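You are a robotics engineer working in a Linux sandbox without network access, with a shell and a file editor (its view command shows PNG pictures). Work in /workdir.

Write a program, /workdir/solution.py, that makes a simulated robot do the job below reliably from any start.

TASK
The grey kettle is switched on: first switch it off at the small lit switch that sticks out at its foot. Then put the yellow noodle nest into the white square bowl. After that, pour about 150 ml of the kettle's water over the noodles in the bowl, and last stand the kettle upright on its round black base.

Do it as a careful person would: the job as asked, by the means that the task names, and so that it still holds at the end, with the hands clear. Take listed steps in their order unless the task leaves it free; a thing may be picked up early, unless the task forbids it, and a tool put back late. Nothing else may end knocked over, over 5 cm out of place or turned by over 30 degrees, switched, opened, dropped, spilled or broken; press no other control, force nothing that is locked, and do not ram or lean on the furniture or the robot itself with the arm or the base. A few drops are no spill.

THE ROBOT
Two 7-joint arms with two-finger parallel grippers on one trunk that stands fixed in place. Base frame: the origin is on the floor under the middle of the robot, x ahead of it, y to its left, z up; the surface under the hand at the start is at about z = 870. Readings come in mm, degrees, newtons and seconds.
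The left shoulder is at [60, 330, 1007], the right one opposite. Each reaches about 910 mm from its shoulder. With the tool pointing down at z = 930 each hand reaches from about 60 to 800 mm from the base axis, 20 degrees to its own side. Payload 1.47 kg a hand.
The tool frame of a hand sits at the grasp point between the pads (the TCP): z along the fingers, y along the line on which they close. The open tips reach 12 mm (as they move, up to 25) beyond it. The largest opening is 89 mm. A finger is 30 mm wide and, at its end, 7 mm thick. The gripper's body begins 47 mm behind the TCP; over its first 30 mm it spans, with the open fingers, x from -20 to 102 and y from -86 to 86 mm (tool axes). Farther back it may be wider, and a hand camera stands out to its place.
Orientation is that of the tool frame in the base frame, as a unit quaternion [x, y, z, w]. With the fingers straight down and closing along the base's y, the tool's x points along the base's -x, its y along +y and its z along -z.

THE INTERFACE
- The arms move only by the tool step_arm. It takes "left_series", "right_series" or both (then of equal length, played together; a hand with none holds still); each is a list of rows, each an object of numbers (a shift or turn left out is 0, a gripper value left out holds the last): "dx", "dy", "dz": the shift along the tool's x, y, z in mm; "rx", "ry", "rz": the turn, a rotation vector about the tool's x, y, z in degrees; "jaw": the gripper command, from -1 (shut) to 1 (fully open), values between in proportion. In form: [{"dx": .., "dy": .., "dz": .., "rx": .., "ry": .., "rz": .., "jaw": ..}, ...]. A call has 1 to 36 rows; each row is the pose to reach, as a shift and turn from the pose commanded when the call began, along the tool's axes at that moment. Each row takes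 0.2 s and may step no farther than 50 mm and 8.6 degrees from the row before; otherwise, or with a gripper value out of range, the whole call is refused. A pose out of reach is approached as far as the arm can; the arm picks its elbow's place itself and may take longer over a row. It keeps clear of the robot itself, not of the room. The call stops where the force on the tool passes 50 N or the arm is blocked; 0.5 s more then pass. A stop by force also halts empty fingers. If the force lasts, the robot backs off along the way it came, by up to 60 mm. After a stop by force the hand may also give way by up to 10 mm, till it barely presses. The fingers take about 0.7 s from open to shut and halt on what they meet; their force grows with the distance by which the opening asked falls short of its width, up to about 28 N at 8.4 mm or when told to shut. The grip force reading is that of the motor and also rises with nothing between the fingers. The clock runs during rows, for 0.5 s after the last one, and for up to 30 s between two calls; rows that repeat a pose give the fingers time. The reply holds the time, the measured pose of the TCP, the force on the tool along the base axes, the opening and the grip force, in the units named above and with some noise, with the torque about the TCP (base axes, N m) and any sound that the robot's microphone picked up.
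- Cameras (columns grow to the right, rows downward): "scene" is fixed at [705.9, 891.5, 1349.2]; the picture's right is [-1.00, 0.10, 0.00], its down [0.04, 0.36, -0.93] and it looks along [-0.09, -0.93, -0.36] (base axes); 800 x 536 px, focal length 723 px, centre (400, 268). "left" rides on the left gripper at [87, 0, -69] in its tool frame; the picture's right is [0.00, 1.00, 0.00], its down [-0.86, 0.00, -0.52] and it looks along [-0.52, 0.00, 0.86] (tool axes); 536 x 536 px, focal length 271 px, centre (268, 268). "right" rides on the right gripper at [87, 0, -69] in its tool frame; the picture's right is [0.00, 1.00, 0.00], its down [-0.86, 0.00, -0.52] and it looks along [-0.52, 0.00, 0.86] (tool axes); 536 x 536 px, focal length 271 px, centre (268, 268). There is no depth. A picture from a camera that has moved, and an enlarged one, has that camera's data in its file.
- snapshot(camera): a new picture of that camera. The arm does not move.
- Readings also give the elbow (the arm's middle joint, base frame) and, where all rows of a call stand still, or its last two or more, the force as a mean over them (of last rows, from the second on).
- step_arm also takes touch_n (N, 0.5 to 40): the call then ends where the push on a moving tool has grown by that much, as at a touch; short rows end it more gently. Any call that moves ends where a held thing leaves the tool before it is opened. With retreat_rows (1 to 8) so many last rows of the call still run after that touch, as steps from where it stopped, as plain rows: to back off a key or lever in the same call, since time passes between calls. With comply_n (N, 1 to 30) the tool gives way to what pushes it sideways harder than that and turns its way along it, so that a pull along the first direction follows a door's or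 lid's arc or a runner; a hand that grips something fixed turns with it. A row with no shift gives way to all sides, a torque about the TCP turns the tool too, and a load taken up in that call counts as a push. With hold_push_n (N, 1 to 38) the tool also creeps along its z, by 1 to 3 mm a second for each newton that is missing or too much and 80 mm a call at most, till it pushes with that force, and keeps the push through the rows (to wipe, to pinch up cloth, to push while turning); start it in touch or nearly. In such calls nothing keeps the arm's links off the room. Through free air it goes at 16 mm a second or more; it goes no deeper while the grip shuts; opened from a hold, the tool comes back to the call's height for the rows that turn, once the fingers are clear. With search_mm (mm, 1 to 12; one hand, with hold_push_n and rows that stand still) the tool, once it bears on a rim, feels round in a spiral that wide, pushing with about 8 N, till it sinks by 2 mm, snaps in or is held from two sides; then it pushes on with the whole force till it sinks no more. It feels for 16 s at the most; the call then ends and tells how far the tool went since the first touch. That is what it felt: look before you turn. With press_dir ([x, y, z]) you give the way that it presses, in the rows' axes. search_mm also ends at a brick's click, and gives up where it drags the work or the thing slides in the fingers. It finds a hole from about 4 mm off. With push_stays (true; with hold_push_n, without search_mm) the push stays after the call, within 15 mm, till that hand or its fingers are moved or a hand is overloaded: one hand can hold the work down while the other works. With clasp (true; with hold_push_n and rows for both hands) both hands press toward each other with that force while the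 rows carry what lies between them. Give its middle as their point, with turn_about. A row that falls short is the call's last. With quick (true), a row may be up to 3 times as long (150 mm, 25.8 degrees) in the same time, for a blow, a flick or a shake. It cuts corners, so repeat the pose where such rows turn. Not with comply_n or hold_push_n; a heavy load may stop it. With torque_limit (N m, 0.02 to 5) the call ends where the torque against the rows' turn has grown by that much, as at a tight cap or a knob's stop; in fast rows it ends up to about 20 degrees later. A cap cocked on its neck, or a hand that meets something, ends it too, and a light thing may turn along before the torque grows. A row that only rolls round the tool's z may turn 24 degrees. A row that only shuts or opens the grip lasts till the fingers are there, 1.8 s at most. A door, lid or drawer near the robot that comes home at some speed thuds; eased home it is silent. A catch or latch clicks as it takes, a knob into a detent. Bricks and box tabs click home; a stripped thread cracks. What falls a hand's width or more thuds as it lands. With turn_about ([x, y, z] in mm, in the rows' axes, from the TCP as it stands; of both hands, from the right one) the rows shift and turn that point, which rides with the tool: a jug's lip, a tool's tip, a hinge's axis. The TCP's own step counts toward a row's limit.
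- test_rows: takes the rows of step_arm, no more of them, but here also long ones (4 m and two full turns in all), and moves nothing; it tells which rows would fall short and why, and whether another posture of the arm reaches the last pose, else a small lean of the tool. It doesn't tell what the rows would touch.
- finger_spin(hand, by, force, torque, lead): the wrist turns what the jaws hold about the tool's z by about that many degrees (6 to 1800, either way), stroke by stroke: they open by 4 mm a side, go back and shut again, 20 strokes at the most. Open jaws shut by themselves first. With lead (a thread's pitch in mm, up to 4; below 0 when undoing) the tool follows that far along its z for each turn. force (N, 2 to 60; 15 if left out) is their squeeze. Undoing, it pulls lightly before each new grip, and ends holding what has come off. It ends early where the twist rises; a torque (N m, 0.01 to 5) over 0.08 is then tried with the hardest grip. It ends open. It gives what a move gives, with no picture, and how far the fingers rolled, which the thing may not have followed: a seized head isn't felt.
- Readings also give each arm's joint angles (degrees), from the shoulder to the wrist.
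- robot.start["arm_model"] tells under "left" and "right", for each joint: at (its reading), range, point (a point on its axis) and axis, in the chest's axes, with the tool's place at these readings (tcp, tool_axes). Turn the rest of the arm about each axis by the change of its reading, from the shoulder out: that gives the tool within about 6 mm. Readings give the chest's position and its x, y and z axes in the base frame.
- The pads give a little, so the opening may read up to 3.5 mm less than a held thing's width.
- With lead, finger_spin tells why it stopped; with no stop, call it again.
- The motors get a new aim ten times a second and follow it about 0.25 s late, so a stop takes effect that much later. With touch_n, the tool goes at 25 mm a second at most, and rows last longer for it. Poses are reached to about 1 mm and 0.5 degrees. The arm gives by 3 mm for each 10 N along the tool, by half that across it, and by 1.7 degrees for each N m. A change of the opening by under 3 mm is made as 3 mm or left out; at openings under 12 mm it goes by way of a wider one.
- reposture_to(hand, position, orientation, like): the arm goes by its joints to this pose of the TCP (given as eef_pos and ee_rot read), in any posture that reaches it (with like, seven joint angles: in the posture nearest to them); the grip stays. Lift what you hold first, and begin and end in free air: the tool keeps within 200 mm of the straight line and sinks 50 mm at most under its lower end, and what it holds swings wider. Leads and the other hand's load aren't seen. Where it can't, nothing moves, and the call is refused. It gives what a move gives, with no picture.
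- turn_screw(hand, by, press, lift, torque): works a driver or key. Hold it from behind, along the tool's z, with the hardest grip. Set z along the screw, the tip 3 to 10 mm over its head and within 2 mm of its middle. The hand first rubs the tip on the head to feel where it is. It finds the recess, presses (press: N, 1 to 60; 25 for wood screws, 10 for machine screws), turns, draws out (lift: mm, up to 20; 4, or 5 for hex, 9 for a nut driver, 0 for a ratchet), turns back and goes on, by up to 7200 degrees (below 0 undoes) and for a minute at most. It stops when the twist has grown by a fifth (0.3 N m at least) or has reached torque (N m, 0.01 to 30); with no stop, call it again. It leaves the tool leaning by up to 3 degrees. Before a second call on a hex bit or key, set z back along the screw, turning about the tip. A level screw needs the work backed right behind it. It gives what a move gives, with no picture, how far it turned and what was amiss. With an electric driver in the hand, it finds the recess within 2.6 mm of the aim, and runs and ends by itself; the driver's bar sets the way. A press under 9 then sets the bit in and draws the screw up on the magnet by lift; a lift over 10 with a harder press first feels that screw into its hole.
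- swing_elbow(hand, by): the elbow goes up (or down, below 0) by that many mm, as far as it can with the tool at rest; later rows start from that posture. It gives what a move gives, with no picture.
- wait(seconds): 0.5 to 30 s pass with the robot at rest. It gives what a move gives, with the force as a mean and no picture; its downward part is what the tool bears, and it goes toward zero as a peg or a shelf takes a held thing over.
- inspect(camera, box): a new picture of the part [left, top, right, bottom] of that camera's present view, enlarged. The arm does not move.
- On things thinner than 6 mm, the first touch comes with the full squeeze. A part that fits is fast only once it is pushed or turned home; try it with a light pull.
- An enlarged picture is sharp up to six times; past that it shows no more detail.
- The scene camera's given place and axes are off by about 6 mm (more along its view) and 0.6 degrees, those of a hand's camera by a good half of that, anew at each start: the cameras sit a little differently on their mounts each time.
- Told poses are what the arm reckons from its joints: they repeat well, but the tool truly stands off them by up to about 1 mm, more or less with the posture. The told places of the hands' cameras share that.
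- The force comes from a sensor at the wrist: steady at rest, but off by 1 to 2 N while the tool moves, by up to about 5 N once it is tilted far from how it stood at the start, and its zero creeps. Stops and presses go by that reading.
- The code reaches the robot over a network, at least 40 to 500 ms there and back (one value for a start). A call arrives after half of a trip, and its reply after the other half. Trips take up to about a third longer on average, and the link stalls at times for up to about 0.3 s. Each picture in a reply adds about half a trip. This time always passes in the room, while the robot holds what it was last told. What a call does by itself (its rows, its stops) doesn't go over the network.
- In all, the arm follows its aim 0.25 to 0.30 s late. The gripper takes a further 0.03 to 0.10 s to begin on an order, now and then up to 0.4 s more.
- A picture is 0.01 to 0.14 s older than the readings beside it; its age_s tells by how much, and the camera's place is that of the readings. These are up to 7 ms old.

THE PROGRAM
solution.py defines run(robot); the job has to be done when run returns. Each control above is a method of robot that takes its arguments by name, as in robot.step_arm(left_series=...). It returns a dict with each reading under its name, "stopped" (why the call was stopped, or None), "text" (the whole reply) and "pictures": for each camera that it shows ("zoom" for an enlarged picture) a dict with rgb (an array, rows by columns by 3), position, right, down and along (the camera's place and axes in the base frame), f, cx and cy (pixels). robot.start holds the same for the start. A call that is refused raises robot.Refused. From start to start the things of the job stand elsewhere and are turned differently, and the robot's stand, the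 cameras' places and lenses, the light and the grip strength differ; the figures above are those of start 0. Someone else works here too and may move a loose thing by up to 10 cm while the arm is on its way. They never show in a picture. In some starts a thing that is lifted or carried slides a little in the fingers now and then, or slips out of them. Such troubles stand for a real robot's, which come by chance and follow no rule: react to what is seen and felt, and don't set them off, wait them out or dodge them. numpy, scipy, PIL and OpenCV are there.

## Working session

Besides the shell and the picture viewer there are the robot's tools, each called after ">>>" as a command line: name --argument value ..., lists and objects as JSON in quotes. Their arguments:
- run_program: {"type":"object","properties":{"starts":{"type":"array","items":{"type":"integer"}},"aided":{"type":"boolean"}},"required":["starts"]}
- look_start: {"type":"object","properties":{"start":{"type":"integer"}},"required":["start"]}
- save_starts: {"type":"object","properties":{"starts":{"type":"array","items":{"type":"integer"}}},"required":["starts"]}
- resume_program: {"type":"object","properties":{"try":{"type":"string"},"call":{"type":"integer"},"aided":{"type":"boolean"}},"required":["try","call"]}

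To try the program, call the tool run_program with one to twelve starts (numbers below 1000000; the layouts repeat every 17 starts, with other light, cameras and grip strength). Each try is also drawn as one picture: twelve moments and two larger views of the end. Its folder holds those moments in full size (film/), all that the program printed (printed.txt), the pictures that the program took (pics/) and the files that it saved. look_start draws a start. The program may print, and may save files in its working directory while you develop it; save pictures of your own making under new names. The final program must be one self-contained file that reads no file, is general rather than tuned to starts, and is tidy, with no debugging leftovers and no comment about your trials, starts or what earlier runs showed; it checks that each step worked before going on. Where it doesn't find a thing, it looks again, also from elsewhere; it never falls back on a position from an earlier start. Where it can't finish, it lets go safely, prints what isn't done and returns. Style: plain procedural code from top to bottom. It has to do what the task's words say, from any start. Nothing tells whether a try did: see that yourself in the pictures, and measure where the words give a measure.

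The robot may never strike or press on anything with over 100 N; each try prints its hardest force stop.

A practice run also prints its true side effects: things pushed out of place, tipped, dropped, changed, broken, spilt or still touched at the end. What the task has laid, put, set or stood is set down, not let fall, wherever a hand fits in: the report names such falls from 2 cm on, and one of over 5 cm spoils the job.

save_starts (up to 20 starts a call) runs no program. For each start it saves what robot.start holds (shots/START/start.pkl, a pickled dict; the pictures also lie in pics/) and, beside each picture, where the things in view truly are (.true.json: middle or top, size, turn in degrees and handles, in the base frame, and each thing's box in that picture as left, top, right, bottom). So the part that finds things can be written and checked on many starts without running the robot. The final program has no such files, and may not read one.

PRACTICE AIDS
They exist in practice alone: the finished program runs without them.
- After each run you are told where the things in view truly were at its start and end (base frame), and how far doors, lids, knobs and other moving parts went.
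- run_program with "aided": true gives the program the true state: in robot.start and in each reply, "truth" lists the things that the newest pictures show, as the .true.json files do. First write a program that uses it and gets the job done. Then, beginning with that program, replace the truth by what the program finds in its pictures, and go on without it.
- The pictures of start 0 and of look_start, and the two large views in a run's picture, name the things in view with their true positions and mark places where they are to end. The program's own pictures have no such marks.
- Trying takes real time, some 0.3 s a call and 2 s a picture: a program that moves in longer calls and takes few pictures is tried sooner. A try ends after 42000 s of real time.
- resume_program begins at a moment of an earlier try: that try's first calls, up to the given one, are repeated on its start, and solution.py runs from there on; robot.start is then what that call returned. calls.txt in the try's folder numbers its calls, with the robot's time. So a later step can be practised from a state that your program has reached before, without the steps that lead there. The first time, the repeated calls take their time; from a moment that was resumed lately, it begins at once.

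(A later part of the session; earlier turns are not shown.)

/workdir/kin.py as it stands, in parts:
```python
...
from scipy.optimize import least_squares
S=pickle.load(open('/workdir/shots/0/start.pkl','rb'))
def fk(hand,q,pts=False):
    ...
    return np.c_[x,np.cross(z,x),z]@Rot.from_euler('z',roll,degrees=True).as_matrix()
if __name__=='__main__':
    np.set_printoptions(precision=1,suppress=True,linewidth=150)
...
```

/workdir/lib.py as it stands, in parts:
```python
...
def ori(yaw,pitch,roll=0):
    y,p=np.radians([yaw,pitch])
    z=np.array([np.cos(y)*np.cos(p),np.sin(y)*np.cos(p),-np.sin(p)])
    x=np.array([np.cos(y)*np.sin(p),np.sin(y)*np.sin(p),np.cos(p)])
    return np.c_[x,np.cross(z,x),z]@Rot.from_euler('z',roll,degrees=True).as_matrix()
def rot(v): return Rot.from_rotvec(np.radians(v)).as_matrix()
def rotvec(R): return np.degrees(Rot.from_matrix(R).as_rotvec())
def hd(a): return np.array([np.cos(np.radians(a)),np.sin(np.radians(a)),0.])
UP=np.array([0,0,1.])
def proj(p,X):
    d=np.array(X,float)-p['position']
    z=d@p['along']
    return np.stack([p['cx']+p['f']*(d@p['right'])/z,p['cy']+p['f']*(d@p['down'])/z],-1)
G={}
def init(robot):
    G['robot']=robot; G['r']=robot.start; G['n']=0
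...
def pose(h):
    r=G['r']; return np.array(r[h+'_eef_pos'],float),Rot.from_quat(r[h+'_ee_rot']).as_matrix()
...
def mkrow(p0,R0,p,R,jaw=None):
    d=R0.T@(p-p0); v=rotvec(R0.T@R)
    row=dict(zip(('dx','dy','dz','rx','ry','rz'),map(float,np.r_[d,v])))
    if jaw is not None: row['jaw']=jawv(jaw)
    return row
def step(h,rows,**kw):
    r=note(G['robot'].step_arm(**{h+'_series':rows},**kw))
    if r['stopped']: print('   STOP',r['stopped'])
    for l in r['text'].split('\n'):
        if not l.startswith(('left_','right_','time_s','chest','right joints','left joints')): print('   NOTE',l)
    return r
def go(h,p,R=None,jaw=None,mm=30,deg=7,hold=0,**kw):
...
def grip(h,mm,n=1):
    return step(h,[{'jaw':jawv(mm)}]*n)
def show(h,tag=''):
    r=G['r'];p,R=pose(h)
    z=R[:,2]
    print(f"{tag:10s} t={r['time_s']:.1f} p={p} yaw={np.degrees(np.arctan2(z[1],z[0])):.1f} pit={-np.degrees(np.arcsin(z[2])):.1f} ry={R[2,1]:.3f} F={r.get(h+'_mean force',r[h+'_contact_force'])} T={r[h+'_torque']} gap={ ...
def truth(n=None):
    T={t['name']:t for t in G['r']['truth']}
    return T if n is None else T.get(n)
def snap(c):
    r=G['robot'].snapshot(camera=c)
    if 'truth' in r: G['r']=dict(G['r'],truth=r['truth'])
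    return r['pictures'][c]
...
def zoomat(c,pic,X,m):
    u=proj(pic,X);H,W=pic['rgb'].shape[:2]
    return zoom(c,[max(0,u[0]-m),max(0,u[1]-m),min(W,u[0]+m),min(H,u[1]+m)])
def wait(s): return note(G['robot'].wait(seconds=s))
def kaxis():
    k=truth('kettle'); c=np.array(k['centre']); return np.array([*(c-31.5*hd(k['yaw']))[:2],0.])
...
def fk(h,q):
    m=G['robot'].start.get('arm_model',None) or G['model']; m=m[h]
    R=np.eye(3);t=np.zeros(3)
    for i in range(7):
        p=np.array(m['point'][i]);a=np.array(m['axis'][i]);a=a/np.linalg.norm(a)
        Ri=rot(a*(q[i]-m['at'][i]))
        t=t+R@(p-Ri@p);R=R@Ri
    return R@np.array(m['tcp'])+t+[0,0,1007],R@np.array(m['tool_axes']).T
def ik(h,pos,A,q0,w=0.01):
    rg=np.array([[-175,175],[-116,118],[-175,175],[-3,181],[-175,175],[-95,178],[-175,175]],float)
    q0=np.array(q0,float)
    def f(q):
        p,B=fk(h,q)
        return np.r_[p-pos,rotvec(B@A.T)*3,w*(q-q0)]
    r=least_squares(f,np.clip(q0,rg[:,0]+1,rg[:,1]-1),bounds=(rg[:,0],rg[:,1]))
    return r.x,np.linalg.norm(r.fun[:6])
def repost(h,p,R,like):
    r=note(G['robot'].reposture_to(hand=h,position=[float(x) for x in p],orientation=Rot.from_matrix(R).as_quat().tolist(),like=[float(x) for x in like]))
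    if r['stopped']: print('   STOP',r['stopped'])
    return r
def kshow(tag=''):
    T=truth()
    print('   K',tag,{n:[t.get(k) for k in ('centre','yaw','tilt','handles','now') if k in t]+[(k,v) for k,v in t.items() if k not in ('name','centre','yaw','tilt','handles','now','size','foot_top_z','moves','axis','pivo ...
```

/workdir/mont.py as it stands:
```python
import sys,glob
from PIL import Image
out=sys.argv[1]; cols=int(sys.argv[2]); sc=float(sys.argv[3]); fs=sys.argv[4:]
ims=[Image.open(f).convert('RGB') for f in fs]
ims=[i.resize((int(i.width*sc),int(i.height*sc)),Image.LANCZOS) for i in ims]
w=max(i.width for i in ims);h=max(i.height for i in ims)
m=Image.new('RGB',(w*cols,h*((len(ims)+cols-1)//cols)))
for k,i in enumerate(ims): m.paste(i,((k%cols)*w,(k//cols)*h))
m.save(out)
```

View /workdir/pics/m.png

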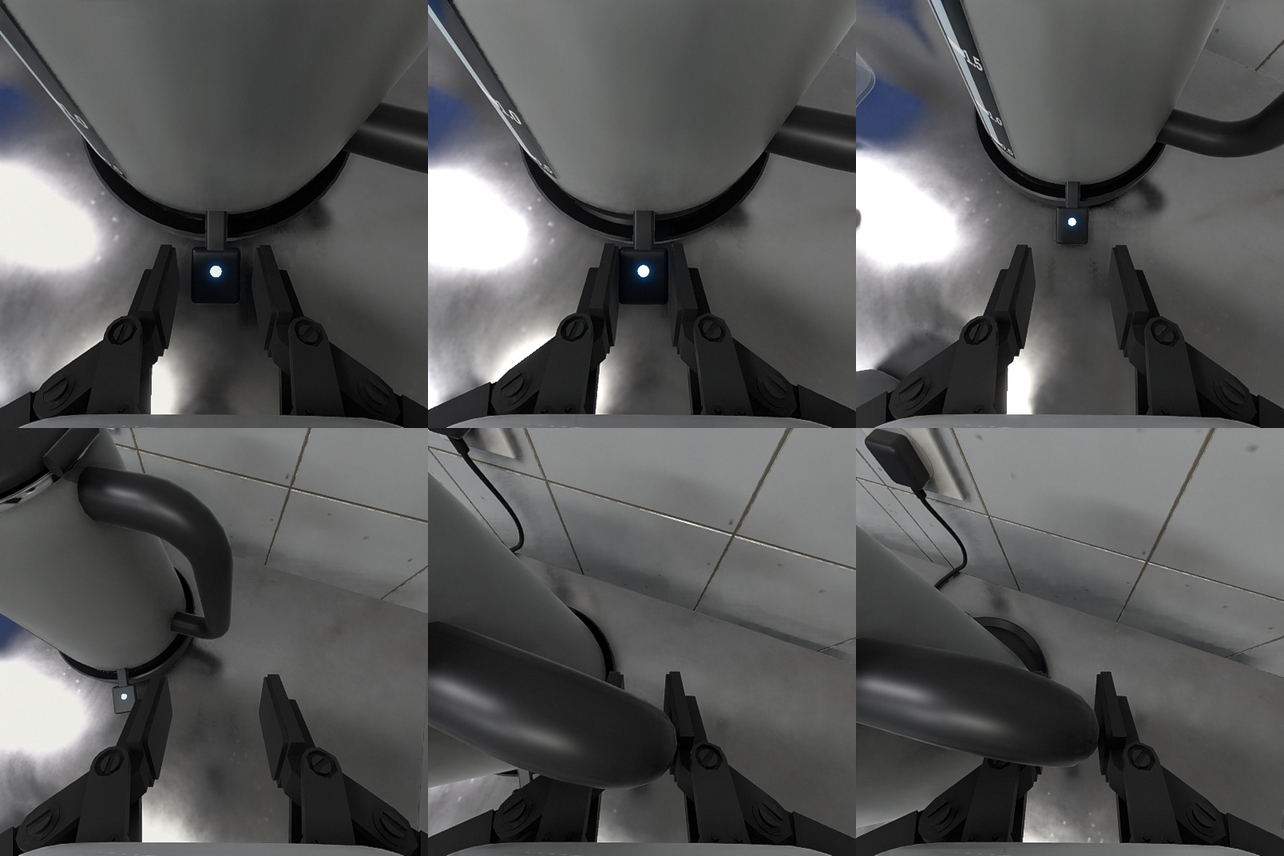

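```bash
cd /workdir
cat > ov.py <<'E'
import json,numpy as np,cv2,sys
from lib import *
def load(f):
    p={k:(np.array(v) if isinstance(v,list) else v) for k,v in json.load(open(f[:-4]+'.json')).items()}
    p['rgb']=cv2.imread(f)[:,:,::-1].copy(); return p
def ray(p,u):
    u=np.array(u,float)
    return p['along']+((u[...,:1]-p['cx'])*p['right']+(u[...,1:]-p['cy'])*p['down'])/p['f']
def onplane(p,u,X,n):
    d=ray(p,u); t=((X-p['position'])@n)/(d@n); return p['position']+d*t[...,None]
E
cat > e3.py <<'E'
def run(robot):
    init(robot)
    K=kaxis()
    h='right'
    go('left',[330,330,1200]); 
    def look(C,X,like=None):
        d=np.array(X,float)-C; yaw=np.degrees(np.arctan2(d[1],d[0])); pit=-np.degrees(np.arcsin(d[2]/np.linalg.norm(d)))
        R=ori(yaw,pit-31.2); P=C-R@[87,0,-69]
        q,e=ik(h,P,R,like or G['r'][h+'_joint angles']); print(q,e)
        repost(h,P,R,q); show(h)
    for P,R in [(K+[-200,-40,1100],ori(0,15)),(K+[-110,-30,1230],ori(10,40)),(K+[-190,-190,1100],ori(35,15)),(K+[-200,70,1120],ori(-10,15))]:
        q,e=ik(h,P,R,[10,0,0,110,0,0,0]); print(q,e)
        repost(h,P,R,q); show(h)
        p=snap(h)
        zoomat(h,p,K+[0,-25,1000],135)
    d=hd(30); R=ori(30,42)
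    P=K-d*130+UP*910
    P0=P-R[:,2]*120
    q,e=ik(h,P0,R,[10,0,15,120,0,20,-15]); print(q,e)
    r=repost(h,P0,R,q); show(h)
    go(h,P-R[:,2]*35,R,jaw=42); show(h)
    go(h,P,R,mm=10,hold=2); show(h)
    grip(h,24,3); show(h); kshow()
    piv=K-d*73+UP*908; ax=np.cross(UP,d)
    for k in range(7):
        p,R=pose(h); Q=rot(ax*2)
        step(h,[mkrow(p,R,piv+Q@(p-piv),Q@R)]*3); show(h); kshow()
    snap(h)
    grip(h,42,3); show(h); kshow()
    p,R=pose(h)
    go(h,p-R[:,2]*50); snap(h); kshow()
    go(h,P0+UP*60,ori(15,40)); show(h)
E
cat lib.py e3.py > solution.py
```

```text
(no output)
```

>>> run_program --starts '[13]' --aided true

```text
start 13: the program ran to its end; ended at 47 s after 29 calls; force stops 0; side effects: none; picture: runs/007_start13/film.png
truly, at the start (base frame, mm): kettle switch middle [764.0, -57.0, 899.0], turned to 14.0 degrees (shut 0.0, open 14.0); noodle nest middle [328.0, 94.0, 884.0], turned 80.0 degrees; square bowl middle [586.0, -6.0, 904.0], turned -34.0 degrees; kettle middle [860.0, -33.0, 984.0], turned -90.0 degrees; kitchen scale tare button middle [484.0, 155.0, 889.0], slid to -0.0 (shut 0.0, open 2.0); dish cloth middle [333.0, -244.0, 885.0], its own corners [[401.0, -131.0, 871.0], [404.0, -280.0, 874.0], [295.0, -337.0, 872.0], [184.0, -202.0, 866.0]], 40% lying open; kitchen scale middle [570.0, 210.0, 879.0], turned -90.0 degrees
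truly, at the end (base frame, mm): kettle switch middle [763.0, -57.0, 908.0], turned to 0.0 degrees (shut 0.0, open 14.0); noodle nest middle [328.0, 94.0, 884.0], turned 80.0 degrees; square bowl middle [586.0, -6.0, 904.0], turned -34.0 degrees; kettle middle [860.0, -33.0, 984.0], turned -90.0 degrees; kettle lid middle [860.0, -5.0, 1085.0], turned to -0.0 degrees (shut 0.0, open 82.0); kettle base middle [860.0, -2.0, 881.0], turned -90.0 degrees; kitchen scale tare button middle [484.0, 155.0, 889.0], slid to -0.0 (shut 0.0, open 2.0); kitchen scale middle [570.0, 210.0, 879.0], turned -90.0 degrees; dish cloth middle [333.0, -244.0, 885.0], its own corners [[401.0, -131.0, 871.0], [404.0, -280.0, 874.0], [295.0, -337.0, 872.0], [184.0, -202.0, 866.0]], 40% lying open; lid middle [770.0, 270.0, 929.0], turned -90.0 degrees; kettle base cord middle [987.0, 108.0, 898.0]; kettle base plug middle [1038.0, 110.0, 1020.0], turned -90.0 degrees; food box middle [770.0, 270.0, 900.0], turned -90.0 degrees; tongs middle [575.0, 514.0, 885.0], turned -90.0 degrees; measuring jug middle [350.0, 685.0, 942.0], turned -90.0 degrees
truly, parts that move: kettle switch turns from 0 (shut) to 14 (open) degrees: 14 at the start, 0 to 14 on the way, 0 at the end; kitchen scale tare button slides from 0 (shut) to 2 (open) mm: -0 at the start, -0 to -0 on the way, -0 at the end; kettle lid turns from 0 (shut) to 82 (open) degrees: -0 at the start, -0 to -0 on the way, -0 at the end
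9.0]]]}
           t=32.8 p=[747.7 -67.5 913.7] yaw=29.7 pit=46.0 ry=-0.000 F=[2.91, -0.69, -1.32] T=[-0.17, -0.07, 0.06] gap=26.1 gf=19.1 q=[9, 35, 14, 99, 6, 4, -19]
   K  {'kettle switch': [[764.0, -57.0, 900.0], [[759.0, -60.0, 903.0]], 11.2], 'kettle': [[860.0, -33.0, 984.0], -90.0, 0, [[860.0, -127.0, 999.0]]]}
           t=34.2 p=[747.8 -67.  915.6] yaw=29.4 pit=48.0 ry=0.000 F=[3.08, -0.78, -1.77] T=[-0.04, 0.1, -0.22] gap=26.1 gf=19.2 q=[10, 35, 12, 97, 6, 7, -17]
   K  {'kettle switch': [[764.0, -57.0, 902.0], [[759.0, -59.0, 905.0]], 9.3], 'kettle': [[860.0, -33.0, 984.0], -90.0, 0, [[859.0, -127.0, 999.0]]]}
           t=35.7 p=[748.  -66.9 917.7] yaw=29.5 pit=50.1 ry=-0.000 F=[1.39, 0.05, -1.66] T=[-0.1, 0.15, -0.29] gap=26.1 gf=18.5 q=[11, 35, 11, 95, 5, 11, -16]
   K  {'kettle switch': [[763.0, -57.0, 903.0], [[759.0, -59.0, 907.0]], 7.0], 'kettle': [[860.0, -33.0, 984.0], -90.0, 0, [[859.0, -127.0, 999.0]]]}
           t=37.1 p=[748.4 -66.6 920.2] yaw=29.7 pit=51.8 ry=-0.001 F=[0.17, 0.02, -1.28] T=[0.0, 0.22, -0.14] gap=26.1 gf=18.0 q=[12, 35, 10, 94, 5, 14, -16]
   K  {'kettle switch': [[763.0, -57.0, 905.0], [[759.0, -59.0, 909.0]], 4.3], 'kettle': [[860.0, -33.0, 984.0], -90.0, 0, [[859.0, -127.0, 999.0]]]}
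   NOTE heard: click
           t=39.4 p=[748.6 -66.6 923.2] yaw=29.8 pit=53.7 ry=-0.003 F=[0.11, 0.17, 0.91] T=[0.03, 0.03, -0.19] gap=26.1 gf=18.5 q=[13, 35, 9, 92, 4, 18, -15]
   K  {'kettle switch': [[763.0, -57.0, 908.0], [[759.0, -59.0, 911.0]], 0.7], 'kettle': [[860.0, -33.0, 984.0], -90.0, 0, [[859.0, -127.0, 999.0]]]}
           t=40.8 p=[748.9 -66.2 923.9] yaw=29.4 pit=55.5 ry=0.001 F=[0.54, 1.06, 1.49] T=[0.01, -0.05, -0.25] gap=26.1 gf=18.6 q=[14, 35, 8, 90, 4, 21, -13]
   K  {'kettle switch': [[763.0, -57.0, 908.0], [[759.0, -59.0, 912.0]], 0.1], 'kettle': [[860.0, -33.0, 984.0], -90.0, 0, [[859.0, -127.0, 999.0]]]}
           t=43.2 p=[749.  -66.2 924.1] yaw=29.1 pit=56.1 ry=0.005 F=[0.36, 0.68, 0.45] T=[-0.05, 0.01, -0.02] gap=42.5 gf=0.2 q=[14, 35, 8, 89, 3, 22, -13]
   K  {'kettle switch': [[763.0, -57.0, 908.0], [[759.0, -59.0, 912.0]], 0.0], 'kettle': [[860.0, -33.0, 984.0], -90.0, 0, [[859.0, -127.0, 999.0]]]}
   K  {'kettle switch': [[763.0, -57.0, 908.0], [[759.0, -59.0, 912.0]], 0.0], 'kettle': [[860.0, -33.0, 984.0], -90.0, 0, [[859.0, -127.0, 999.0]]]}
           t=47.1 p=[ 671.5 -111.6 1050.7] yaw=15.1 pit=40.2 ry=0.001 F=[0.1, 0.5, -0.2] T=[-0.04, 0.0, -0.04] gap=42.5 gf=0.1 q=[29, 7, -10, 118, -17, 5, 20]
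```

```bash
cd /workdir; ls runs/007_start13/pics/*.png | xargs -n1 basename | tr '\n' ' '; python3 mont.py pics/m.png 2 1 $(ls runs/007_start13/pics/*_zoom.png)
```

```text
000_left.png 000_right.png 000_scene.png 004_right.png 005_zoom.png 007_right.png 008_zoom.png 011_right.png 012_zoom.png 014_right.png 015_zoom.png 031_right.png 034_right.png 
```

View /workdir/pics/m.png

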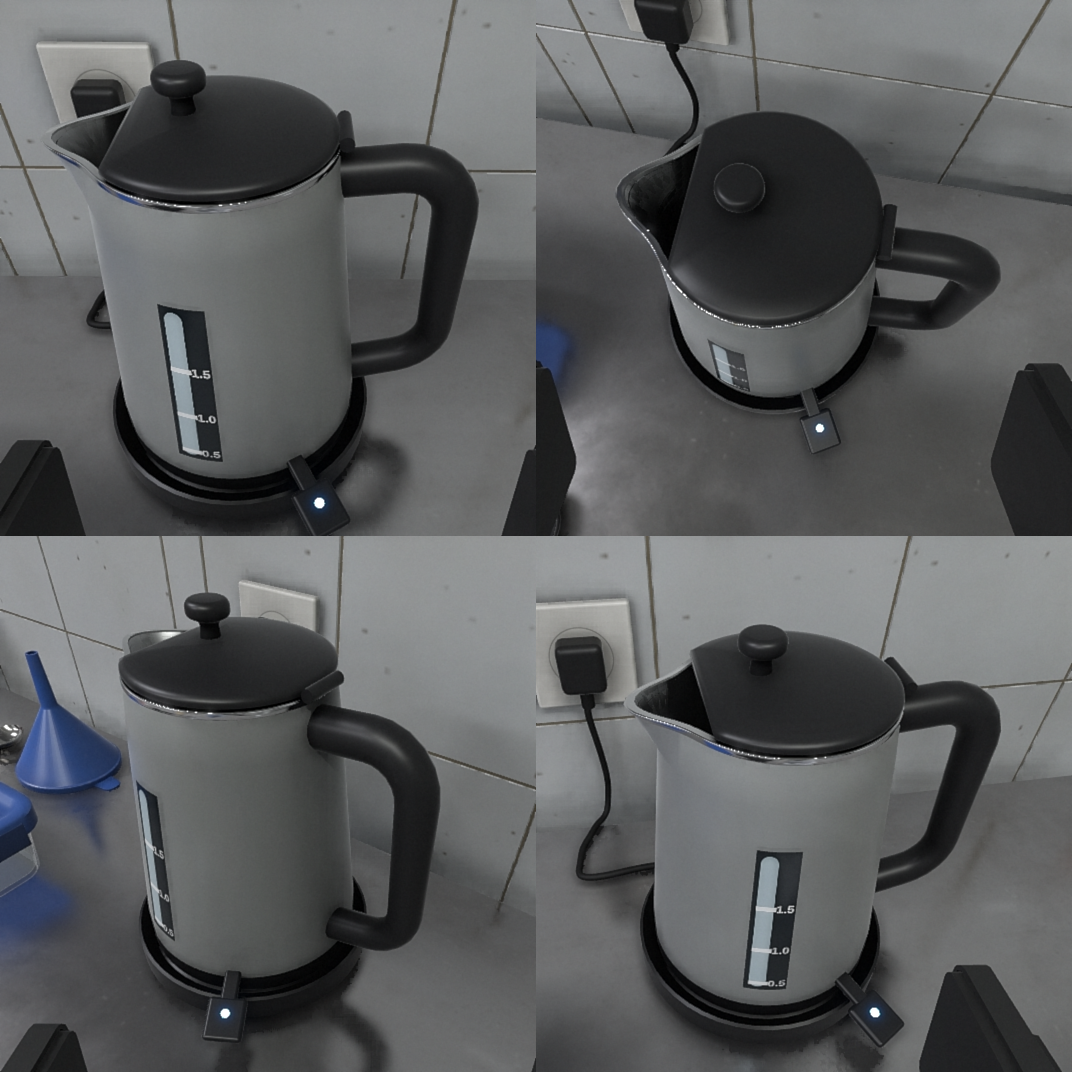

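```bash
cd /workdir; cat > ortho.py <<'E'
from ov import *
def ortho(p,O,a,b,ra,rb,s=2.5):
    A=np.arange(ra[0],ra[1],1/s);B=np.arange(rb[1],rb[0],-1/s)
    X=O+A[None,:,None]*a+B[:,None,None]*b
    u=proj(p,X).astype(np.float32)-0.5
    im=cv2.remap(p['rgb'],u[...,0],u[...,1],cv2.INTER_CUBIC)
    im=(255*(im/255.)**0.7).astype(np.uint8)
    for x in range(int(np.ceil(ra[0]/20))*20,ra[1],20):
        c=int((x-ra[0])*s); im[::4,c]=(255,255,0); cv2.putText(im,str(x),(c+1,10),0,0.33,(255,0,0))
    for y in range(int(np.ceil(rb[0]/20))*20+20,rb[1],20):
        c=int((rb[1]-y)*s); im[c,::4]=(255,255,0); cv2.putText(im,str(y),(1,c-1),0,0.33,(255,0,0))
    return im
if __name__=='__main__':
    K=np.array([860,-1.8,0])
    d='runs/007_start13/pics/'
    a=ortho(load(d+'005_zoom.png'),K,hd(-90),UP,(-100,160),(860,1130))
    b=ortho(load(d+'008_zoom.png'),K+UP*1081,hd(-90),hd(0),(-100,160),(-135,135))
    cv2.imwrite('pics/m.png',np.hstack([a,b])[:,:,::-1])
E
python3 ortho.py
```

```text
(no output)
```

View /workdir/pics/m.png

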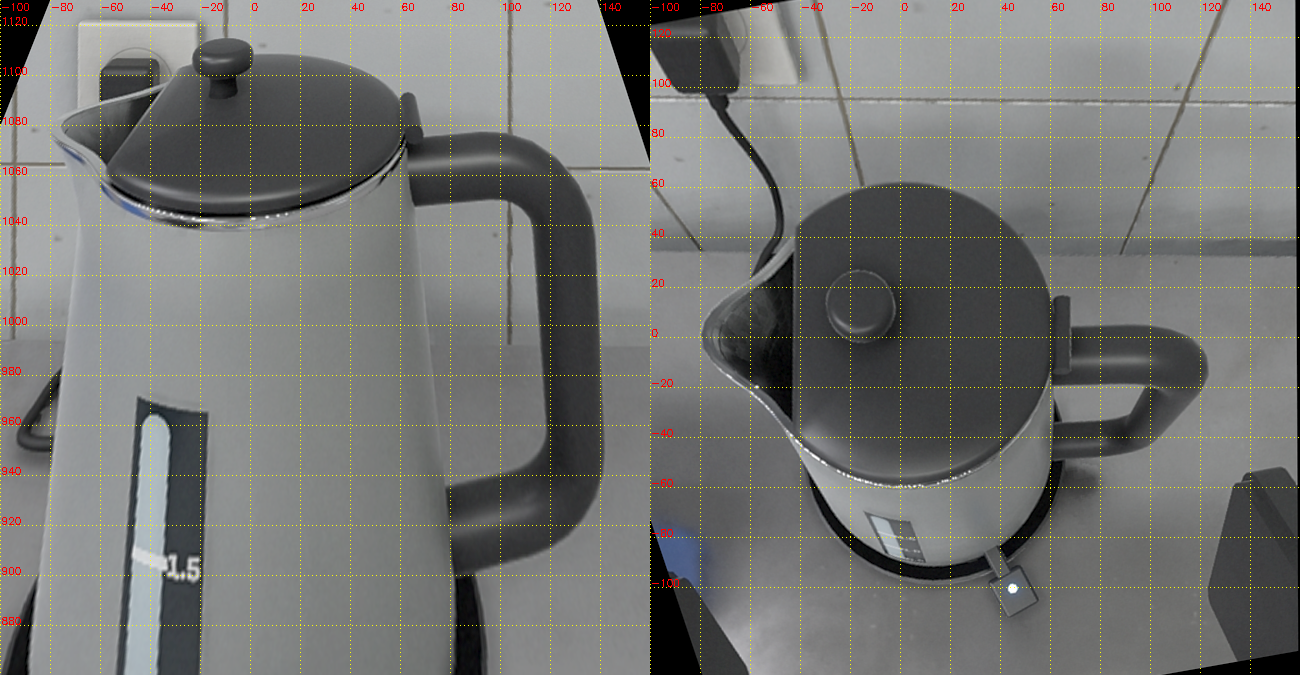

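```bash
cd /workdir
python3 - <<'E'
import pickle
m=pickle.load(open('/workdir/shots/0/start.pkl','rb'))['arm_model']
open('/workdir/lib.py','a').write("G['model']="+repr(m)+"\n"+'''
def kpose():
    """true kettle frame: origin on the axis at the foot, x toward the handle"""
    T=truth(); k=T['kettle']; s=T['kettle switch']
    A=[[31.5,0,98],[125.3,0,113],[73*np.cos(np.radians(60)),-73*np.sin(np.radians(60)),22]]
    B=[k['centre'],k['handles'][0],s['pivot']]
    if 'kettle lid' in T: A+=[[60,0,195]];B+=[T['kettle lid']['pivot']]
    A=np.array(A);B=np.array(B)
    a=np.r_[A-A.mean(0),[[-np.sin(np.radians(60))*-80,80*np.cos(np.radians(60)),0]]]; b=np.r_[B-B.mean(0),[np.array(s['axis'])*80]]
    R=Rot.align_vectors(b,a)[0].as_matrix()
    return B.mean(0)-R@A.mean(0),R
def krel(h='right'):
    p,R=pose(h);o,K=kpose()
    return np.r_[K.T@(p-o),rotvec(K.T@R@ori(90,0).T)]
def kprint(tag):
    o,K=kpose(); r=G['r']
    print(f"{tag:8s} foot={o} up={np.degrees(K[:2,2])} yaw={np.degrees(np.arctan2(K[1,0],K[0,0])):.1f} tilt={truth('kettle')['tilt']} rel={np.round(krel(),1)} F={r.get('right_mean force')} T={r['right_torque']} gap={r['right_finger_gap']}")
''')
E
cat > e4.py <<'E'
def run(robot):
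    init(robot)
    h='right'
    snap(h)
    for yaw,pit,z,deep in [(0,40,1010,0),(0,40,1030,0),(0,50,1010,0),(0,30,1030,0),(-10,45,1010,0),(0,45,970,0)]:
        print('TEST',yaw,pit,z)
        o,K=kpose(); ky=np.degrees(np.arctan2(K[1,0],K[0,0]))
        R=rot(hd(ky+90)*-3)@ori(ky+90+yaw,pit)
        P=o*[1,1,0]+hd(ky)*(126.2-(z-999)*0.052)+UP*z+R[:,2]*deep
        d=hd(ky+90+yaw)
        go(h,P-d*70,R,jaw=46)
        go(h,P,R,mm=15,hold=2)
        go(h,P,R,hold=2); kprint('at')
        grip(h,0,4); kprint('shut')
        p0,R0=pose(h)
        step(h,[mkrow(p0,R0,p0+UP*k*4,rot(hd(ky+90)*min(k,2))@R0) for k in range(1,10)]); wait(2); kprint('lifted')
        wait(8); kprint('later')
        p,R=pose(h)
        go(h,p0+UP*3,R0,mm=5,hold=2);go(h,p0,R0,mm=5,hold=2); kprint('down')
        grip(h,46,3)
        go(h,P-d*70,R0); kprint('free')
E
cat lib.py e4.py > solution.py
```

```text
(no output)
```

>>> resume_program --try "007_start13" --call 29 --aided true

```text
start 13: the program ran to its end; ended at 234 s after 67 calls; force stops 0; side effects: none; picture: runs/008_start13/film.png
truly, at the start (base frame, mm): kettle switch middle [764.0, -57.0, 899.0], turned to 14.0 degrees (shut 0.0, open 14.0); noodle nest middle [328.0, 94.0, 884.0], turned 80.0 degrees; square bowl middle [586.0, -6.0, 904.0], turned -34.0 degrees; kettle middle [860.0, -33.0, 984.0], turned -90.0 degrees; kitchen scale tare button middle [484.0, 155.0, 889.0], slid to -0.0 (shut 0.0, open 2.0); dish cloth middle [333.0, -244.0, 885.0], its own corners [[401.0, -131.0, 871.0], [404.0, -280.0, 874.0], [295.0, -337.0, 872.0], [184.0, -202.0, 866.0]], 40% lying open; kitchen scale middle [570.0, 210.0, 879.0], turned -90.0 degrees
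truly, at the end (base frame, mm): kettle switch middle [770.0, -60.0, 908.0], turned to 0.0 degrees (shut 0.0, open 14.0); noodle nest middle [328.0, 94.0, 884.0], turned 80.0 degrees; square bowl middle [586.0, -6.0, 904.0], turned -34.0 degrees; kettle middle [864.0, -28.0, 984.0], turned -85.0 degrees; kettle base middle [861.0, -2.0, 881.0], turned -90.0 degrees; kettle lid middle [862.0, 0.0, 1085.0], turned to -0.0 degrees (shut 0.0, open 82.0); kettle base cord middle [987.0, 108.0, 898.0]; kitchen scale tare button middle [484.0, 155.0, 889.0], slid to -0.0 (shut 0.0, open 2.0); lid middle [770.0, 270.0, 929.0], turned -90.0 degrees; food box middle [770.0, 270.0, 900.0], turned -90.0 degrees; kitchen scale middle [570.0, 210.0, 879.0], turned -90.0 degrees; water valve middle [988.0, -500.0, 938.0], turned to 90.0 degrees (shut 0.0, open 90.0); tongs middle [575.0, 514.0, 885.0], turned -90.0 degrees
truly, parts that move: kettle switch turns from 0 (shut) to 14 (open) degrees: 14 at the start, 0 to 14 on the way, 0 at the end; kitchen scale tare button slides from 0 (shut) to 2 (open) mm: -0 at the start, -0 to -0 on the way, -0 at the end; kettle lid turns from 0 (shut) to 82 (open) degrees: -0 at the start, -0 to -0 on the way, -0 at the end; water valve turns from 0 (shut) to 90 (open) degrees: 90 at the start, 90 to 90 on the way, 90 at the end
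08] gap=26.5
later    foot=[852.58   0.62 925.58] up=[ 2.15 -1.24] yaw=-85.8 tilt=3 rel=[120.2   1.6 143.1 -28.1  -2.   -3.5] F=[0.41, 0.52, -12.7] T=[-1.36, -0.12, -0.04] gap=26.9
down     foot=[855.01  -0.89 889.43] up=[1.2 0.1] yaw=-85.9 tilt=2 rel=[120.5   1.4 143.1 -28.3  -2.4  -3.9] F=[0.01, -0.73, -7.88] T=[-0.8, -0.29, -0.11] gap=26.5
free     foot=[858.82   2.58 887.54] up=[-0.3  -0.43] yaw=-84.6 tilt=0 rel=[119.1 -70.4 139.3 -30.9  -4.   -6. ] F=None T=[-0.04, 0.07, -0.07] gap=46.0
TEST -10 45 1010
at       foot=[865.82   2.89 890.94] up=[1.63 1.33] yaw=-79.4 tilt=3 rel=[128.6 -21.7 121.2 -42.7   5.1 -14.6] F=[-6.87, -7.78, 7.82] T=[0.8, -0.01, 0.66] gap=46.0
shut     foot=[865.9    2.78 890.24] up=[1.43 0.81] yaw=-80.7 tilt=2 rel=[119.4 -19.9 122.9 -43.1   4.1 -12.3] F=[-9.49, -2.71, 7.16] T=[1.12, 0.14, 1.08] gap=23.8
lifted   foot=[883.55 -16.15 897.51] up=[-2.55  7.21] yaw=-84.6 tilt=8 rel=[120.1 -19.  126.2 -48.1   9.2  -8.2] F=[-0.1, -0.15, -10.07] T=[-0.9, 0.24, 0.0] gap=25.7
later    foot=[883.72 -16.25 897.99] up=[-2.63  7.26] yaw=-84.6 tilt=8 rel=[120.1 -19.  125.6 -48.2   9.3  -8.1] F=[-0.13, -0.07, -10.02] T=[-0.91, 0.24, -0.02] gap=25.7
down     foot=[872.95   1.3  890.78] up=[-2.28  1.35] yaw=-80.3 tilt=3 rel=[119.3 -19.4 126.2 -46.4   5.7 -11.9] F=[-0.64, -3.6, -1.03] T=[0.09, 0.2, 0.04] gap=24.2
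free     foot=[860.3    4.54 887.73] up=[-0.43 -0.55] yaw=-89.3 tilt=0 rel=[113.7 -60.  110.5 -46.2  -2.9  -5.7] F=None T=[-0.06, 0.06, -0.06] gap=45.6
TEST 0 45 970
at       foot=[864.14   3.58 887.79] up=[-0.45 -0.61] yaw=-86.4 tilt=0 rel=[128.1 -10.1  84.7 -45.3  -2.2  -3.2] F=[-6.39, -9.09, 2.38] T=[0.44, -0.07, 0.73] gap=45.2
shut     foot=[863.74   3.36 887.55] up=[-0.31 -0.43] yaw=-84.5 tilt=0 rel=[123.7 -13.4  86.8 -45.4  -1.1  -5.6] F=[-2.77, -4.53, 3.84] T=[0.21, 0.25, 0.14] gap=25.7
lifted   foot=[867.12  -3.29 896.67] up=[-1.43  6.53] yaw=-85.9 tilt=7 rel=[126.2 -13.3  89.4 -46.6   6.5  -1.4] F=[-0.01, 0.64, -12.09] T=[-1.26, 0.08, -0.02] gap=27.7
later    foot=[867.24  -3.71 896.38] up=[-1.44  6.86] yaw=-85.9 tilt=7 rel=[126.3 -13.2  89.1 -46.6   6.7  -1.1] F=[-0.05, 0.62, -12.03] T=[-1.26, 0.12, -0.04] gap=27.7
down     foot=[864.16   4.35 887.84] up=[-0.64 -0.65] yaw=-83.9 tilt=0 rel=[124.9 -14.2  90.5 -45.2  -1.   -6.4] F=[1.69, -1.48, -2.49] T=[-0.19, 0.12, -0.18] gap=23.0
free     foot=[862.27   4.25 887.74] up=[-0.55 -0.56] yaw=-85.0 tilt=0 rel=[115.6 -81.2  79.7 -46.   -2.5  -5.4] F=None T=[-0.09, 0.07, -0.08] gap=45.6
```

```bash
cd /workdir; sed 's/  */ /g' runs/008_start13/printed.txt | head -28
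```

```text
TEST 0 40 1010
at foot=[861.69 -0.53 887.75] up=[-0.56 -0.53] yaw=-90.3 tilt=0 rel=[125.7 0. 124.3 -40.6 -3.4 -1.4] F=[-1.91, -1.46, 0.41] T=[0.04, -0.05, 0.18] gap=46.4
shut foot=[860.97 -1.04 887.56] up=[-0.27 -0.43] yaw=-90.6 tilt=0 rel=[123.5 0.7 122.6 -40.4 -3.6 -1.2] F=[0.43, 2.06, 0.24] T=[-0.15, 0.31, -0.07] gap=22.6
lifted foot=[860.88 0.15 925.99] up=[-0.19 -1.49] yaw=-90.7 tilt=1 rel=[123.5 0.8 123. -40.7 -2.7 -1. ] F=[0.21, 0.85, -12.83] T=[-1.43, 0.03, -0.09] gap=23.0
later foot=[860.71 -0.37 925.79] up=[-0.16 -1.33] yaw=-90.5 tilt=1 rel=[123.3 0.7 122.8 -40.7 -2.5 -1. ] F=[0.27, 0.84, -12.85] T=[-1.45, 0.04, -0.12] gap=23.0
down foot=[861.63 -2.8 888.73] up=[-0.65 0.18] yaw=-90.1 tilt=1 rel=[123.7 -0.1 123. -40.7 -2.4 -1.6] F=[0.69, 0.03, -10.64] T=[-1.0, 0.04, -0.12] gap=23.8
free foot=[862.92 0.23 887.56] up=[-0.28 -0.43] yaw=-90.5 tilt=0 rel=[127. -70.8 121.8 -40.4 -3.6 -1.6] F=None T=[-0.08, 0.02, -0.07] gap=45.6
TEST 0 40 1030
at foot=[862.92 0.23 887.56] up=[-0.28 -0.43] yaw=-90.5 tilt=0 rel=[123.8 1.3 144.1 -40.4 -3.3 -1. ] F=[0.06, 0.53, -0.05] T=[-0.06, 0.03, -0.06] gap=45.6
shut foot=[862.48 -1.25 888.19] up=[-0.58 -0.91] yaw=-90.1 tilt=1 rel=[120.3 1. 142.2 -40.5 -4.2 -2.2] F=[0.46, 2.52, 0.01] T=[-0.55, 0.12, -0.16] gap=28.1
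lifted foot=[861.41 -0.68 923.36] up=[-0.01 -2.28] yaw=-89.9 tilt=2 rel=[120.2 0.2 142.1 -40.4 -2.9 -2. ] F=[0.1, 0.64, -12.81] T=[-1.42, 0.02, -0.1] gap=28.1
later foot=[861.23 -1.2 923.16] up=[ 0.02 -2.11] yaw=-89.7 tilt=2 rel=[120. 0.1 142. -40.4 -2.7 -2.1] F=[0.1, 0.65, -12.82] T=[-1.38, 0.0, -0.05] gap=28.1
down foot=[862.1 -3.88 888.36] up=[-0.67 0.07] yaw=-89.4 tilt=0 rel=[119.9 0.2 142.1 -40.4 -2.5 -2.4] F=[0.29, 0.59, -11.41] T=[-1.04, -0.02, -0.1] gap=27.7
free foot=[861.74 0.78 887.55] up=[-0.38 -0.39] yaw=-91.8 tilt=0 rel=[126.2 -65. 138.9 -40.2 -4.5 -0.6] F=None T=[-0.08, 0.05, -0.09] gap=46.4
TEST 0 50 1010
at foot=[865.25 1.07 888.25] up=[-0.06 -0.21] yaw=-89.6 tilt=0 rel=[126.6 -8.1 123.1 -50. -1.9 -3.5] F=[-4.19, -5.57, 1.01] T=[0.24, -0.07, 0.39] gap=45.6
shut foot=[865.25 1.73 887.84] up=[-0.55 -0.63] yaw=-88.1 tilt=0 rel=[122.5 -10.7 123.8 -50.4 -1.9 -5.4] F=[0.47, -1.53, 1.49] T=[0.07, -0.05, 0.0] gap=23.0
lifted foot=[867.57 -13.04 902.98] up=[-0.64 5.91] yaw=-90.1 tilt=6 rel=[123.4 -10.5 125.1 -51.3 5. -0.4] F=[0.43, 0.73, -13.08] T=[-1.38, 0.18, -0.08] gap=27.7
later foot=[867.61 -13.41 902.93] up=[-0.62 5.96] yaw=-90.1 tilt=6 rel=[123.2 -10.5 125. -51.3 5. -0.3] F=[0.43, 0.68, -13.05] T=[-1.38, 0.21, -0.08] gap=27.7
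down foot=[865.38 -0.14 887.54] up=[-0.27 -0.42] yaw=-88.0 tilt=0 rel=[122.4 -11.5 126.7 -50. -1. -5.2] F=[1.86, -0.8, -4.58] T=[-0.43, 0.43, -0.18] gap=23.0
free foot=[865.01 2.09 887.68] up=[-0.48 -0.5 ] yaw=-88.7 tilt=0 rel=[119.1 -79.7 118. -50.6 -3.6 -5.8] F=None T=[-0.07, 0.07, -0.07] gap=46.0
TEST 0 30 1030
at foot=[865.01 2.09 887.68] up=[-0.48 -0.5 ] yaw=-88.7 tilt=0 rel=[123.3 1.6 142.8 -30.4 -3.6 -1. ] F=[0.41, 0.54, -0.2] T=[-0.04, 0.01, -0.05] gap=45.6
shut foot=[864.9 0.19 887.73] up=[-0.5 -0.53] yaw=-88.6 tilt=0 rel=[120.4 1.7 142.8 -30.2 -4.1 -1.4] F=[0.61, 1.6, -0.12] T=[-0.34, 0.03, -0.18] gap=26.9
lifted foot=[852.33 0.67 925.84] up=[ 2.29 -1.27] yaw=-85.8 tilt=3 rel=[120.2 1.6 143. -28. -2. -3.5] F=[0.4, 0.53, -12.72] T=[-1.38, -0.09, -0.08] gap=26.5
later foot=[852.58 0.62 925.58] up=[ 2.15 -1.24] yaw=-85.8 tilt=3 rel=[120.2 1.6 143.1 -28.1 -2. -3.5] F=[0.41, 0.52, -12.7] T=[-1.36, -0.12, -0.04] gap=26.9
down foot=[855.01 -0.89 889.43] up=[1.2 0.1] yaw=-85.9 tilt=2 rel=[120.5 1.4 143.1 -28.3 -2.4 -3.9] F=[0.01, -0.73, -7.88] T=[-0.8, -0.29, -0.11] gap=26.5
free foot=[858.82 2.58 887.54] up=[-0.3 -0.43] yaw=-84.6 tilt=0 rel=[119.1 -70.4 139.3 -30.9 -4. -6. ] F=None T=[-0.04, 0.07, -0.07] gap=46.0
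```

```bash
cd /workdir
cat > vol.py <<'E'
import numpy as np
g=np.mgrid[-80:80:2.,-80:80:2.,4:196:2.].reshape(3,-1).T+1
r=76-(g[:,2]-10)*(76-58)/184
g=g[np.hypot(g[:,0],g[:,1])<r]
for t in range(50,92,4):
    s,c=np.sin(np.radians(t)),np.cos(np.radians(t))
    print(t,[int(((g[:,0]-lx)*s+(g[:,2]-194)*c<0).sum()*8/1000) for lx in (-77,-58)])
E
python3 vol.py
cat > e5.py <<'E'
LIP=np.array([-79,0,194.])
def kframe(psi,tilt):
    return rot(UP*(psi+180))@rot([0,-tilt,0])
def run(robot):
    init(robot)
    h='right'
    sc=snap('scene'); B=np.array(truth('square bowl')['centre'])*[1,1,0]
    snap(h)
    K=kaxis(); ky=-90; z=1022
    R=rot(hd(ky+90)*-3)@ori(ky+90,37)
    P=K+hd(ky)*123.5+UP*z
    d=hd(ky+90)
    go(h,P-d*70,R,jaw=46)
    go(h,P,R,mm=15,hold=2)
    go(h,P,R,hold=2); wait(3); show(h,'at')
    grip(h,0,4); kprint('shut')
    p0,R0=pose(h); K0=kframe(90,0); o0=K+UP*886
    tp=K0.T@(p0-o0); tR=K0.T@R0
    step(h,[mkrow(p0,R0,p0+UP*k*5,rot(hd(ky+90)*min(k,2))@R0) for k in range(1,10)]); wait(3); kprint('lifted'); show(h)
    psi=135
    def tool(psi,t,lip):
        Kf=kframe(psi,t); return lip+Kf@(tp-LIP),Kf@tR
    L=B-hd(psi)*15
    Pp,_=tool(psi,66,L+UP*990)
    p1=pose(h)[0]
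    for s in np.linspace(0,1,7)[1:]:
        go(h,p1+(Pp-p1)*[s,s,min(1,s*2)],kframe(90+(psi-90)*s,0)@tR,mm=10,deg=3); show(h)
    wait(3); kprint('ready')
    for t in range(11,67,11):
        go(h,Pp,kframe(psi,t)@tR,deg=2); wait(3); show(h,f'tilt{t}'); kprint('')
        if t==55: break
    zoomat('scene',sc,B+UP*1000,150)
    for t in range(58,80,2):
        go(h,*tool(psi,t,L+UP*(990-(t-66)*2)),deg=1,mm=6); r=wait(3); kprint(f'tilt{t}')
        print('    ',[l for l in r['text'].split('\n') if not l.startswith(('left_','right_','time_s','chest'))],{k:v for k,v in truth('square bowl').items() if k not in ('name','size','yaw','tilt','foot_top_z')})
        if t==58: w0=r['right_mean force'][2]
        if r['right_mean force'][2]-w0>1.2: break
    zoomat('scene',sc,B+UP*1000,150)
    go(h,Pp,kframe(psi,55)@tR,deg=2); wait(3); kprint('55'); show(h)
    go(h,Pp,kframe(psi,0)@tR,deg=2); wait(3); kprint('0'); show(h)
    zoomat('scene',sc,B+UP*910,70)
    print(truth('square bowl'),truth('kettle'))
E
cat lib.py e5.py > solution.py
```

```text
50 [1525, 1841]
54 [1302, 1673]
58 [1075, 1467]
62 [860, 1254]
66 [663, 1046]
70 [486, 849]
74 [329, 666]
78 [197, 496]
82 [92, 342]
86 [22, 206]
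90 [0, 94]
```

>>> resume_program --try "007_start13" --call 29 --aided true

```text
start 13: the program ran to its end; ended at 195 s after 55 calls; force stops 0; side effects: kettle is still touched; picture: runs/009_start13/film.png
truly, at the start (base frame, mm): kettle switch middle [764.0, -57.0, 899.0], turned to 14.0 degrees (shut 0.0, open 14.0); noodle nest middle [328.0, 94.0, 884.0], turned 80.0 degrees; square bowl middle [586.0, -6.0, 904.0], turned -34.0 degrees; kettle middle [860.0, -33.0, 984.0], turned -90.0 degrees; kitchen scale tare button middle [484.0, 155.0, 889.0], slid to -0.0 (shut 0.0, open 2.0); dish cloth middle [333.0, -244.0, 885.0], its own corners [[401.0, -131.0, 871.0], [404.0, -280.0, 874.0], [295.0, -337.0, 872.0], [184.0, -202.0, 866.0]], 40% lying open; kitchen scale middle [570.0, 210.0, 879.0], turned -90.0 degrees
truly, at the end (base frame, mm): kettle switch middle [576.0, -135.0, 1036.0], turned to -0.0 degrees (shut 0.0, open 14.0); noodle nest middle [328.0, 94.0, 884.0], turned 80.0 degrees; square bowl middle [575.0, 8.0, 904.0], turned -40.0 degrees; kettle middle [629.0, -47.0, 1108.0], turned -45.0 degrees; kettle base top [860.0, -2.0, 887.0], turned -90.0 degrees; kettle lid middle [612.0, -23.0, 1208.0], turned to -0.0 degrees (shut 0.0, open 82.0); kettle base middle [860.0, -2.0, 881.0], turned -90.0 degrees; kitchen scale tare button middle [484.0, 155.0, 889.0], slid to -0.0 (shut 0.0, open 2.0); kitchen scale middle [570.0, 210.0, 879.0], turned -90.0 degrees; kettle base plug middle [1038.0, 110.0, 1020.0], turned -90.0 degrees; tongs middle [575.0, 514.0, 885.0], turned -90.0 degrees; lid middle [770.0, 270.0, 929.0], turned -90.0 degrees; kettle base cord middle [987.0, 108.0, 898.0]; measuring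 jug middle [350.0, 685.0, 942.0], turned -90.0 degrees
truly, parts that move: kettle switch turns from 0 (shut) to 14 (open) degrees: 14 at the start, 0 to 14 on the way, -0 at the end; kitchen scale tare button slides from 0 (shut) to 2 (open) mm: -0 at the start, -0 to -0 on the way, -0 at the end; kettle lid turns from 0 (shut) to 82 (open) degrees: -0 at the start, -0 to -0 on the way, -0 at the end
904.0]}
tilt66   foot=[ 743.38 -165.61  984.02] up=[-35.47  38.07] yaw=-45.4 tilt=66 rel=[120.7  -2.3 136.7 -35.1  -3.8  -1.3] F=[0.48, 0.77, -12.98] T=[0.12, 0.18, -0.1] gap=22.6
     [] {'centre': [587.0, -5.0, 904.0]}
tilt68   foot=[ 743.22 -166.34  987.04] up=[-35.98  38.82] yaw=-44.7 tilt=68 rel=[120.6  -2.4 136.9 -35.1  -3.8  -1.2] F=[0.43, 0.86, -13.11] T=[0.17, 0.16, -0.12] gap=22.6
     [] {'centre': [587.0, -5.0, 904.0]}
tilt70   foot=[ 743.62 -164.81  990.49] up=[-36.57  39.07] yaw=-45.2 tilt=70 rel=[120.7  -2.7 137.3 -35.1  -3.9  -1.3] F=[0.47, 0.59, -13.08] T=[0.22, 0.21, -0.05] gap=22.6
     [] {'centre': [587.0, -5.0, 904.0]}
tilt72   foot=[ 744.02 -166.41  994.96] up=[-37.05  39.91] yaw=-45.8 tilt=72 rel=[120.8  -2.4 136.8 -34.9  -3.7  -1. ] F=[0.61, 0.81, -13.03] T=[0.25, 0.25, -0.13] gap=22.6
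     [] {'centre': [587.0, -5.0, 904.0]}
tilt74   foot=[ 743.87 -163.85  996.82] up=[-37.43  40.06] yaw=-46.9 tilt=74 rel=[120.7  -2.2 137.1 -35.2  -3.9  -1. ] F=[0.4, 0.58, -12.63] T=[0.27, 0.36, -0.07] gap=22.6
     [] {'centre': [587.0, -5.0, 904.0]}
tilt76   foot=[ 741.22 -165.12 1002.01] up=[-37.7   40.74] yaw=-45.5 tilt=76 rel=[120.6  -2.5 137.  -34.9  -4.   -1.1] F=[0.76, 0.57, -12.8] T=[0.32, 0.36, -0.1] gap=22.6
     [] {'centre': [587.0, -5.0, 904.0]}
tilt78   foot=[ 740.82 -163.47 1002.97] up=[-37.93  40.94] yaw=-45.4 tilt=77 rel=[120.5  -2.6 137.3 -34.9  -4.   -1.2] F=[0.83, 0.77, -12.36] T=[0.34, 0.34, -0.12] gap=22.6
     [] {'centre': [587.0, -5.0, 904.0]}
55       foot=[ 721.14 -142.22  973.95] up=[-31.84  34.41] yaw=-45.4 tilt=55 rel=[121.4  -2.  137.1 -35.   -3.7  -1. ] F=[0.4, 0.54, -12.19] T=[-0.08, -0.05, -0.07] gap=22.6
           t=182.9 p=[ 692.5 -111.  1152.1] yaw=12.5 pit=18.2 ry=0.854 F=[0.4, 0.54, -12.19] T=[-0.08, -0.05, -0.07] gap=22.6 gf=27.8 q=[23, 8, -10, 101, -112, 0, 50]
0        foot=[ 604.72  -26.65 1011.13] up=[1.23 1.16] yaw=-45.1 tilt=2 rel=[122.5  -2.2 137.5 -35.1  -3.1  -1. ] F=[0.42, 0.63, -12.02] T=[-0.97, -0.85, -0.02] gap=22.6
           t=194.0 p=[ 692.5 -112.2 1148.5] yaw=42.5 pit=36.7 ry=0.056 F=[0.42, 0.63, -12.02] T=[-0.97, -0.85, -0.02] gap=22.6 gf=27.9 q=[-23, 9, 41, 101, 35, 27, -56]
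{'name': 'square bowl', 'centre': [575.0, 8.0, 904.0], 'size': [116.0, 116.0, 69.0], 'yaw': -40.0, 'tilt': 0, 'foot_top_z': [870.0, 939.0]} {'name': 'kettle', 'centre': [629.0, -47.0, 1108.0], 'size': [219.0, 156.0, 196.0], 'yaw': -45.0, 'tilt': 2, 'foot_top_z': [1006.0, 1209.0], 'handles': [[695.0, -113.0, 1123.0]]}
```

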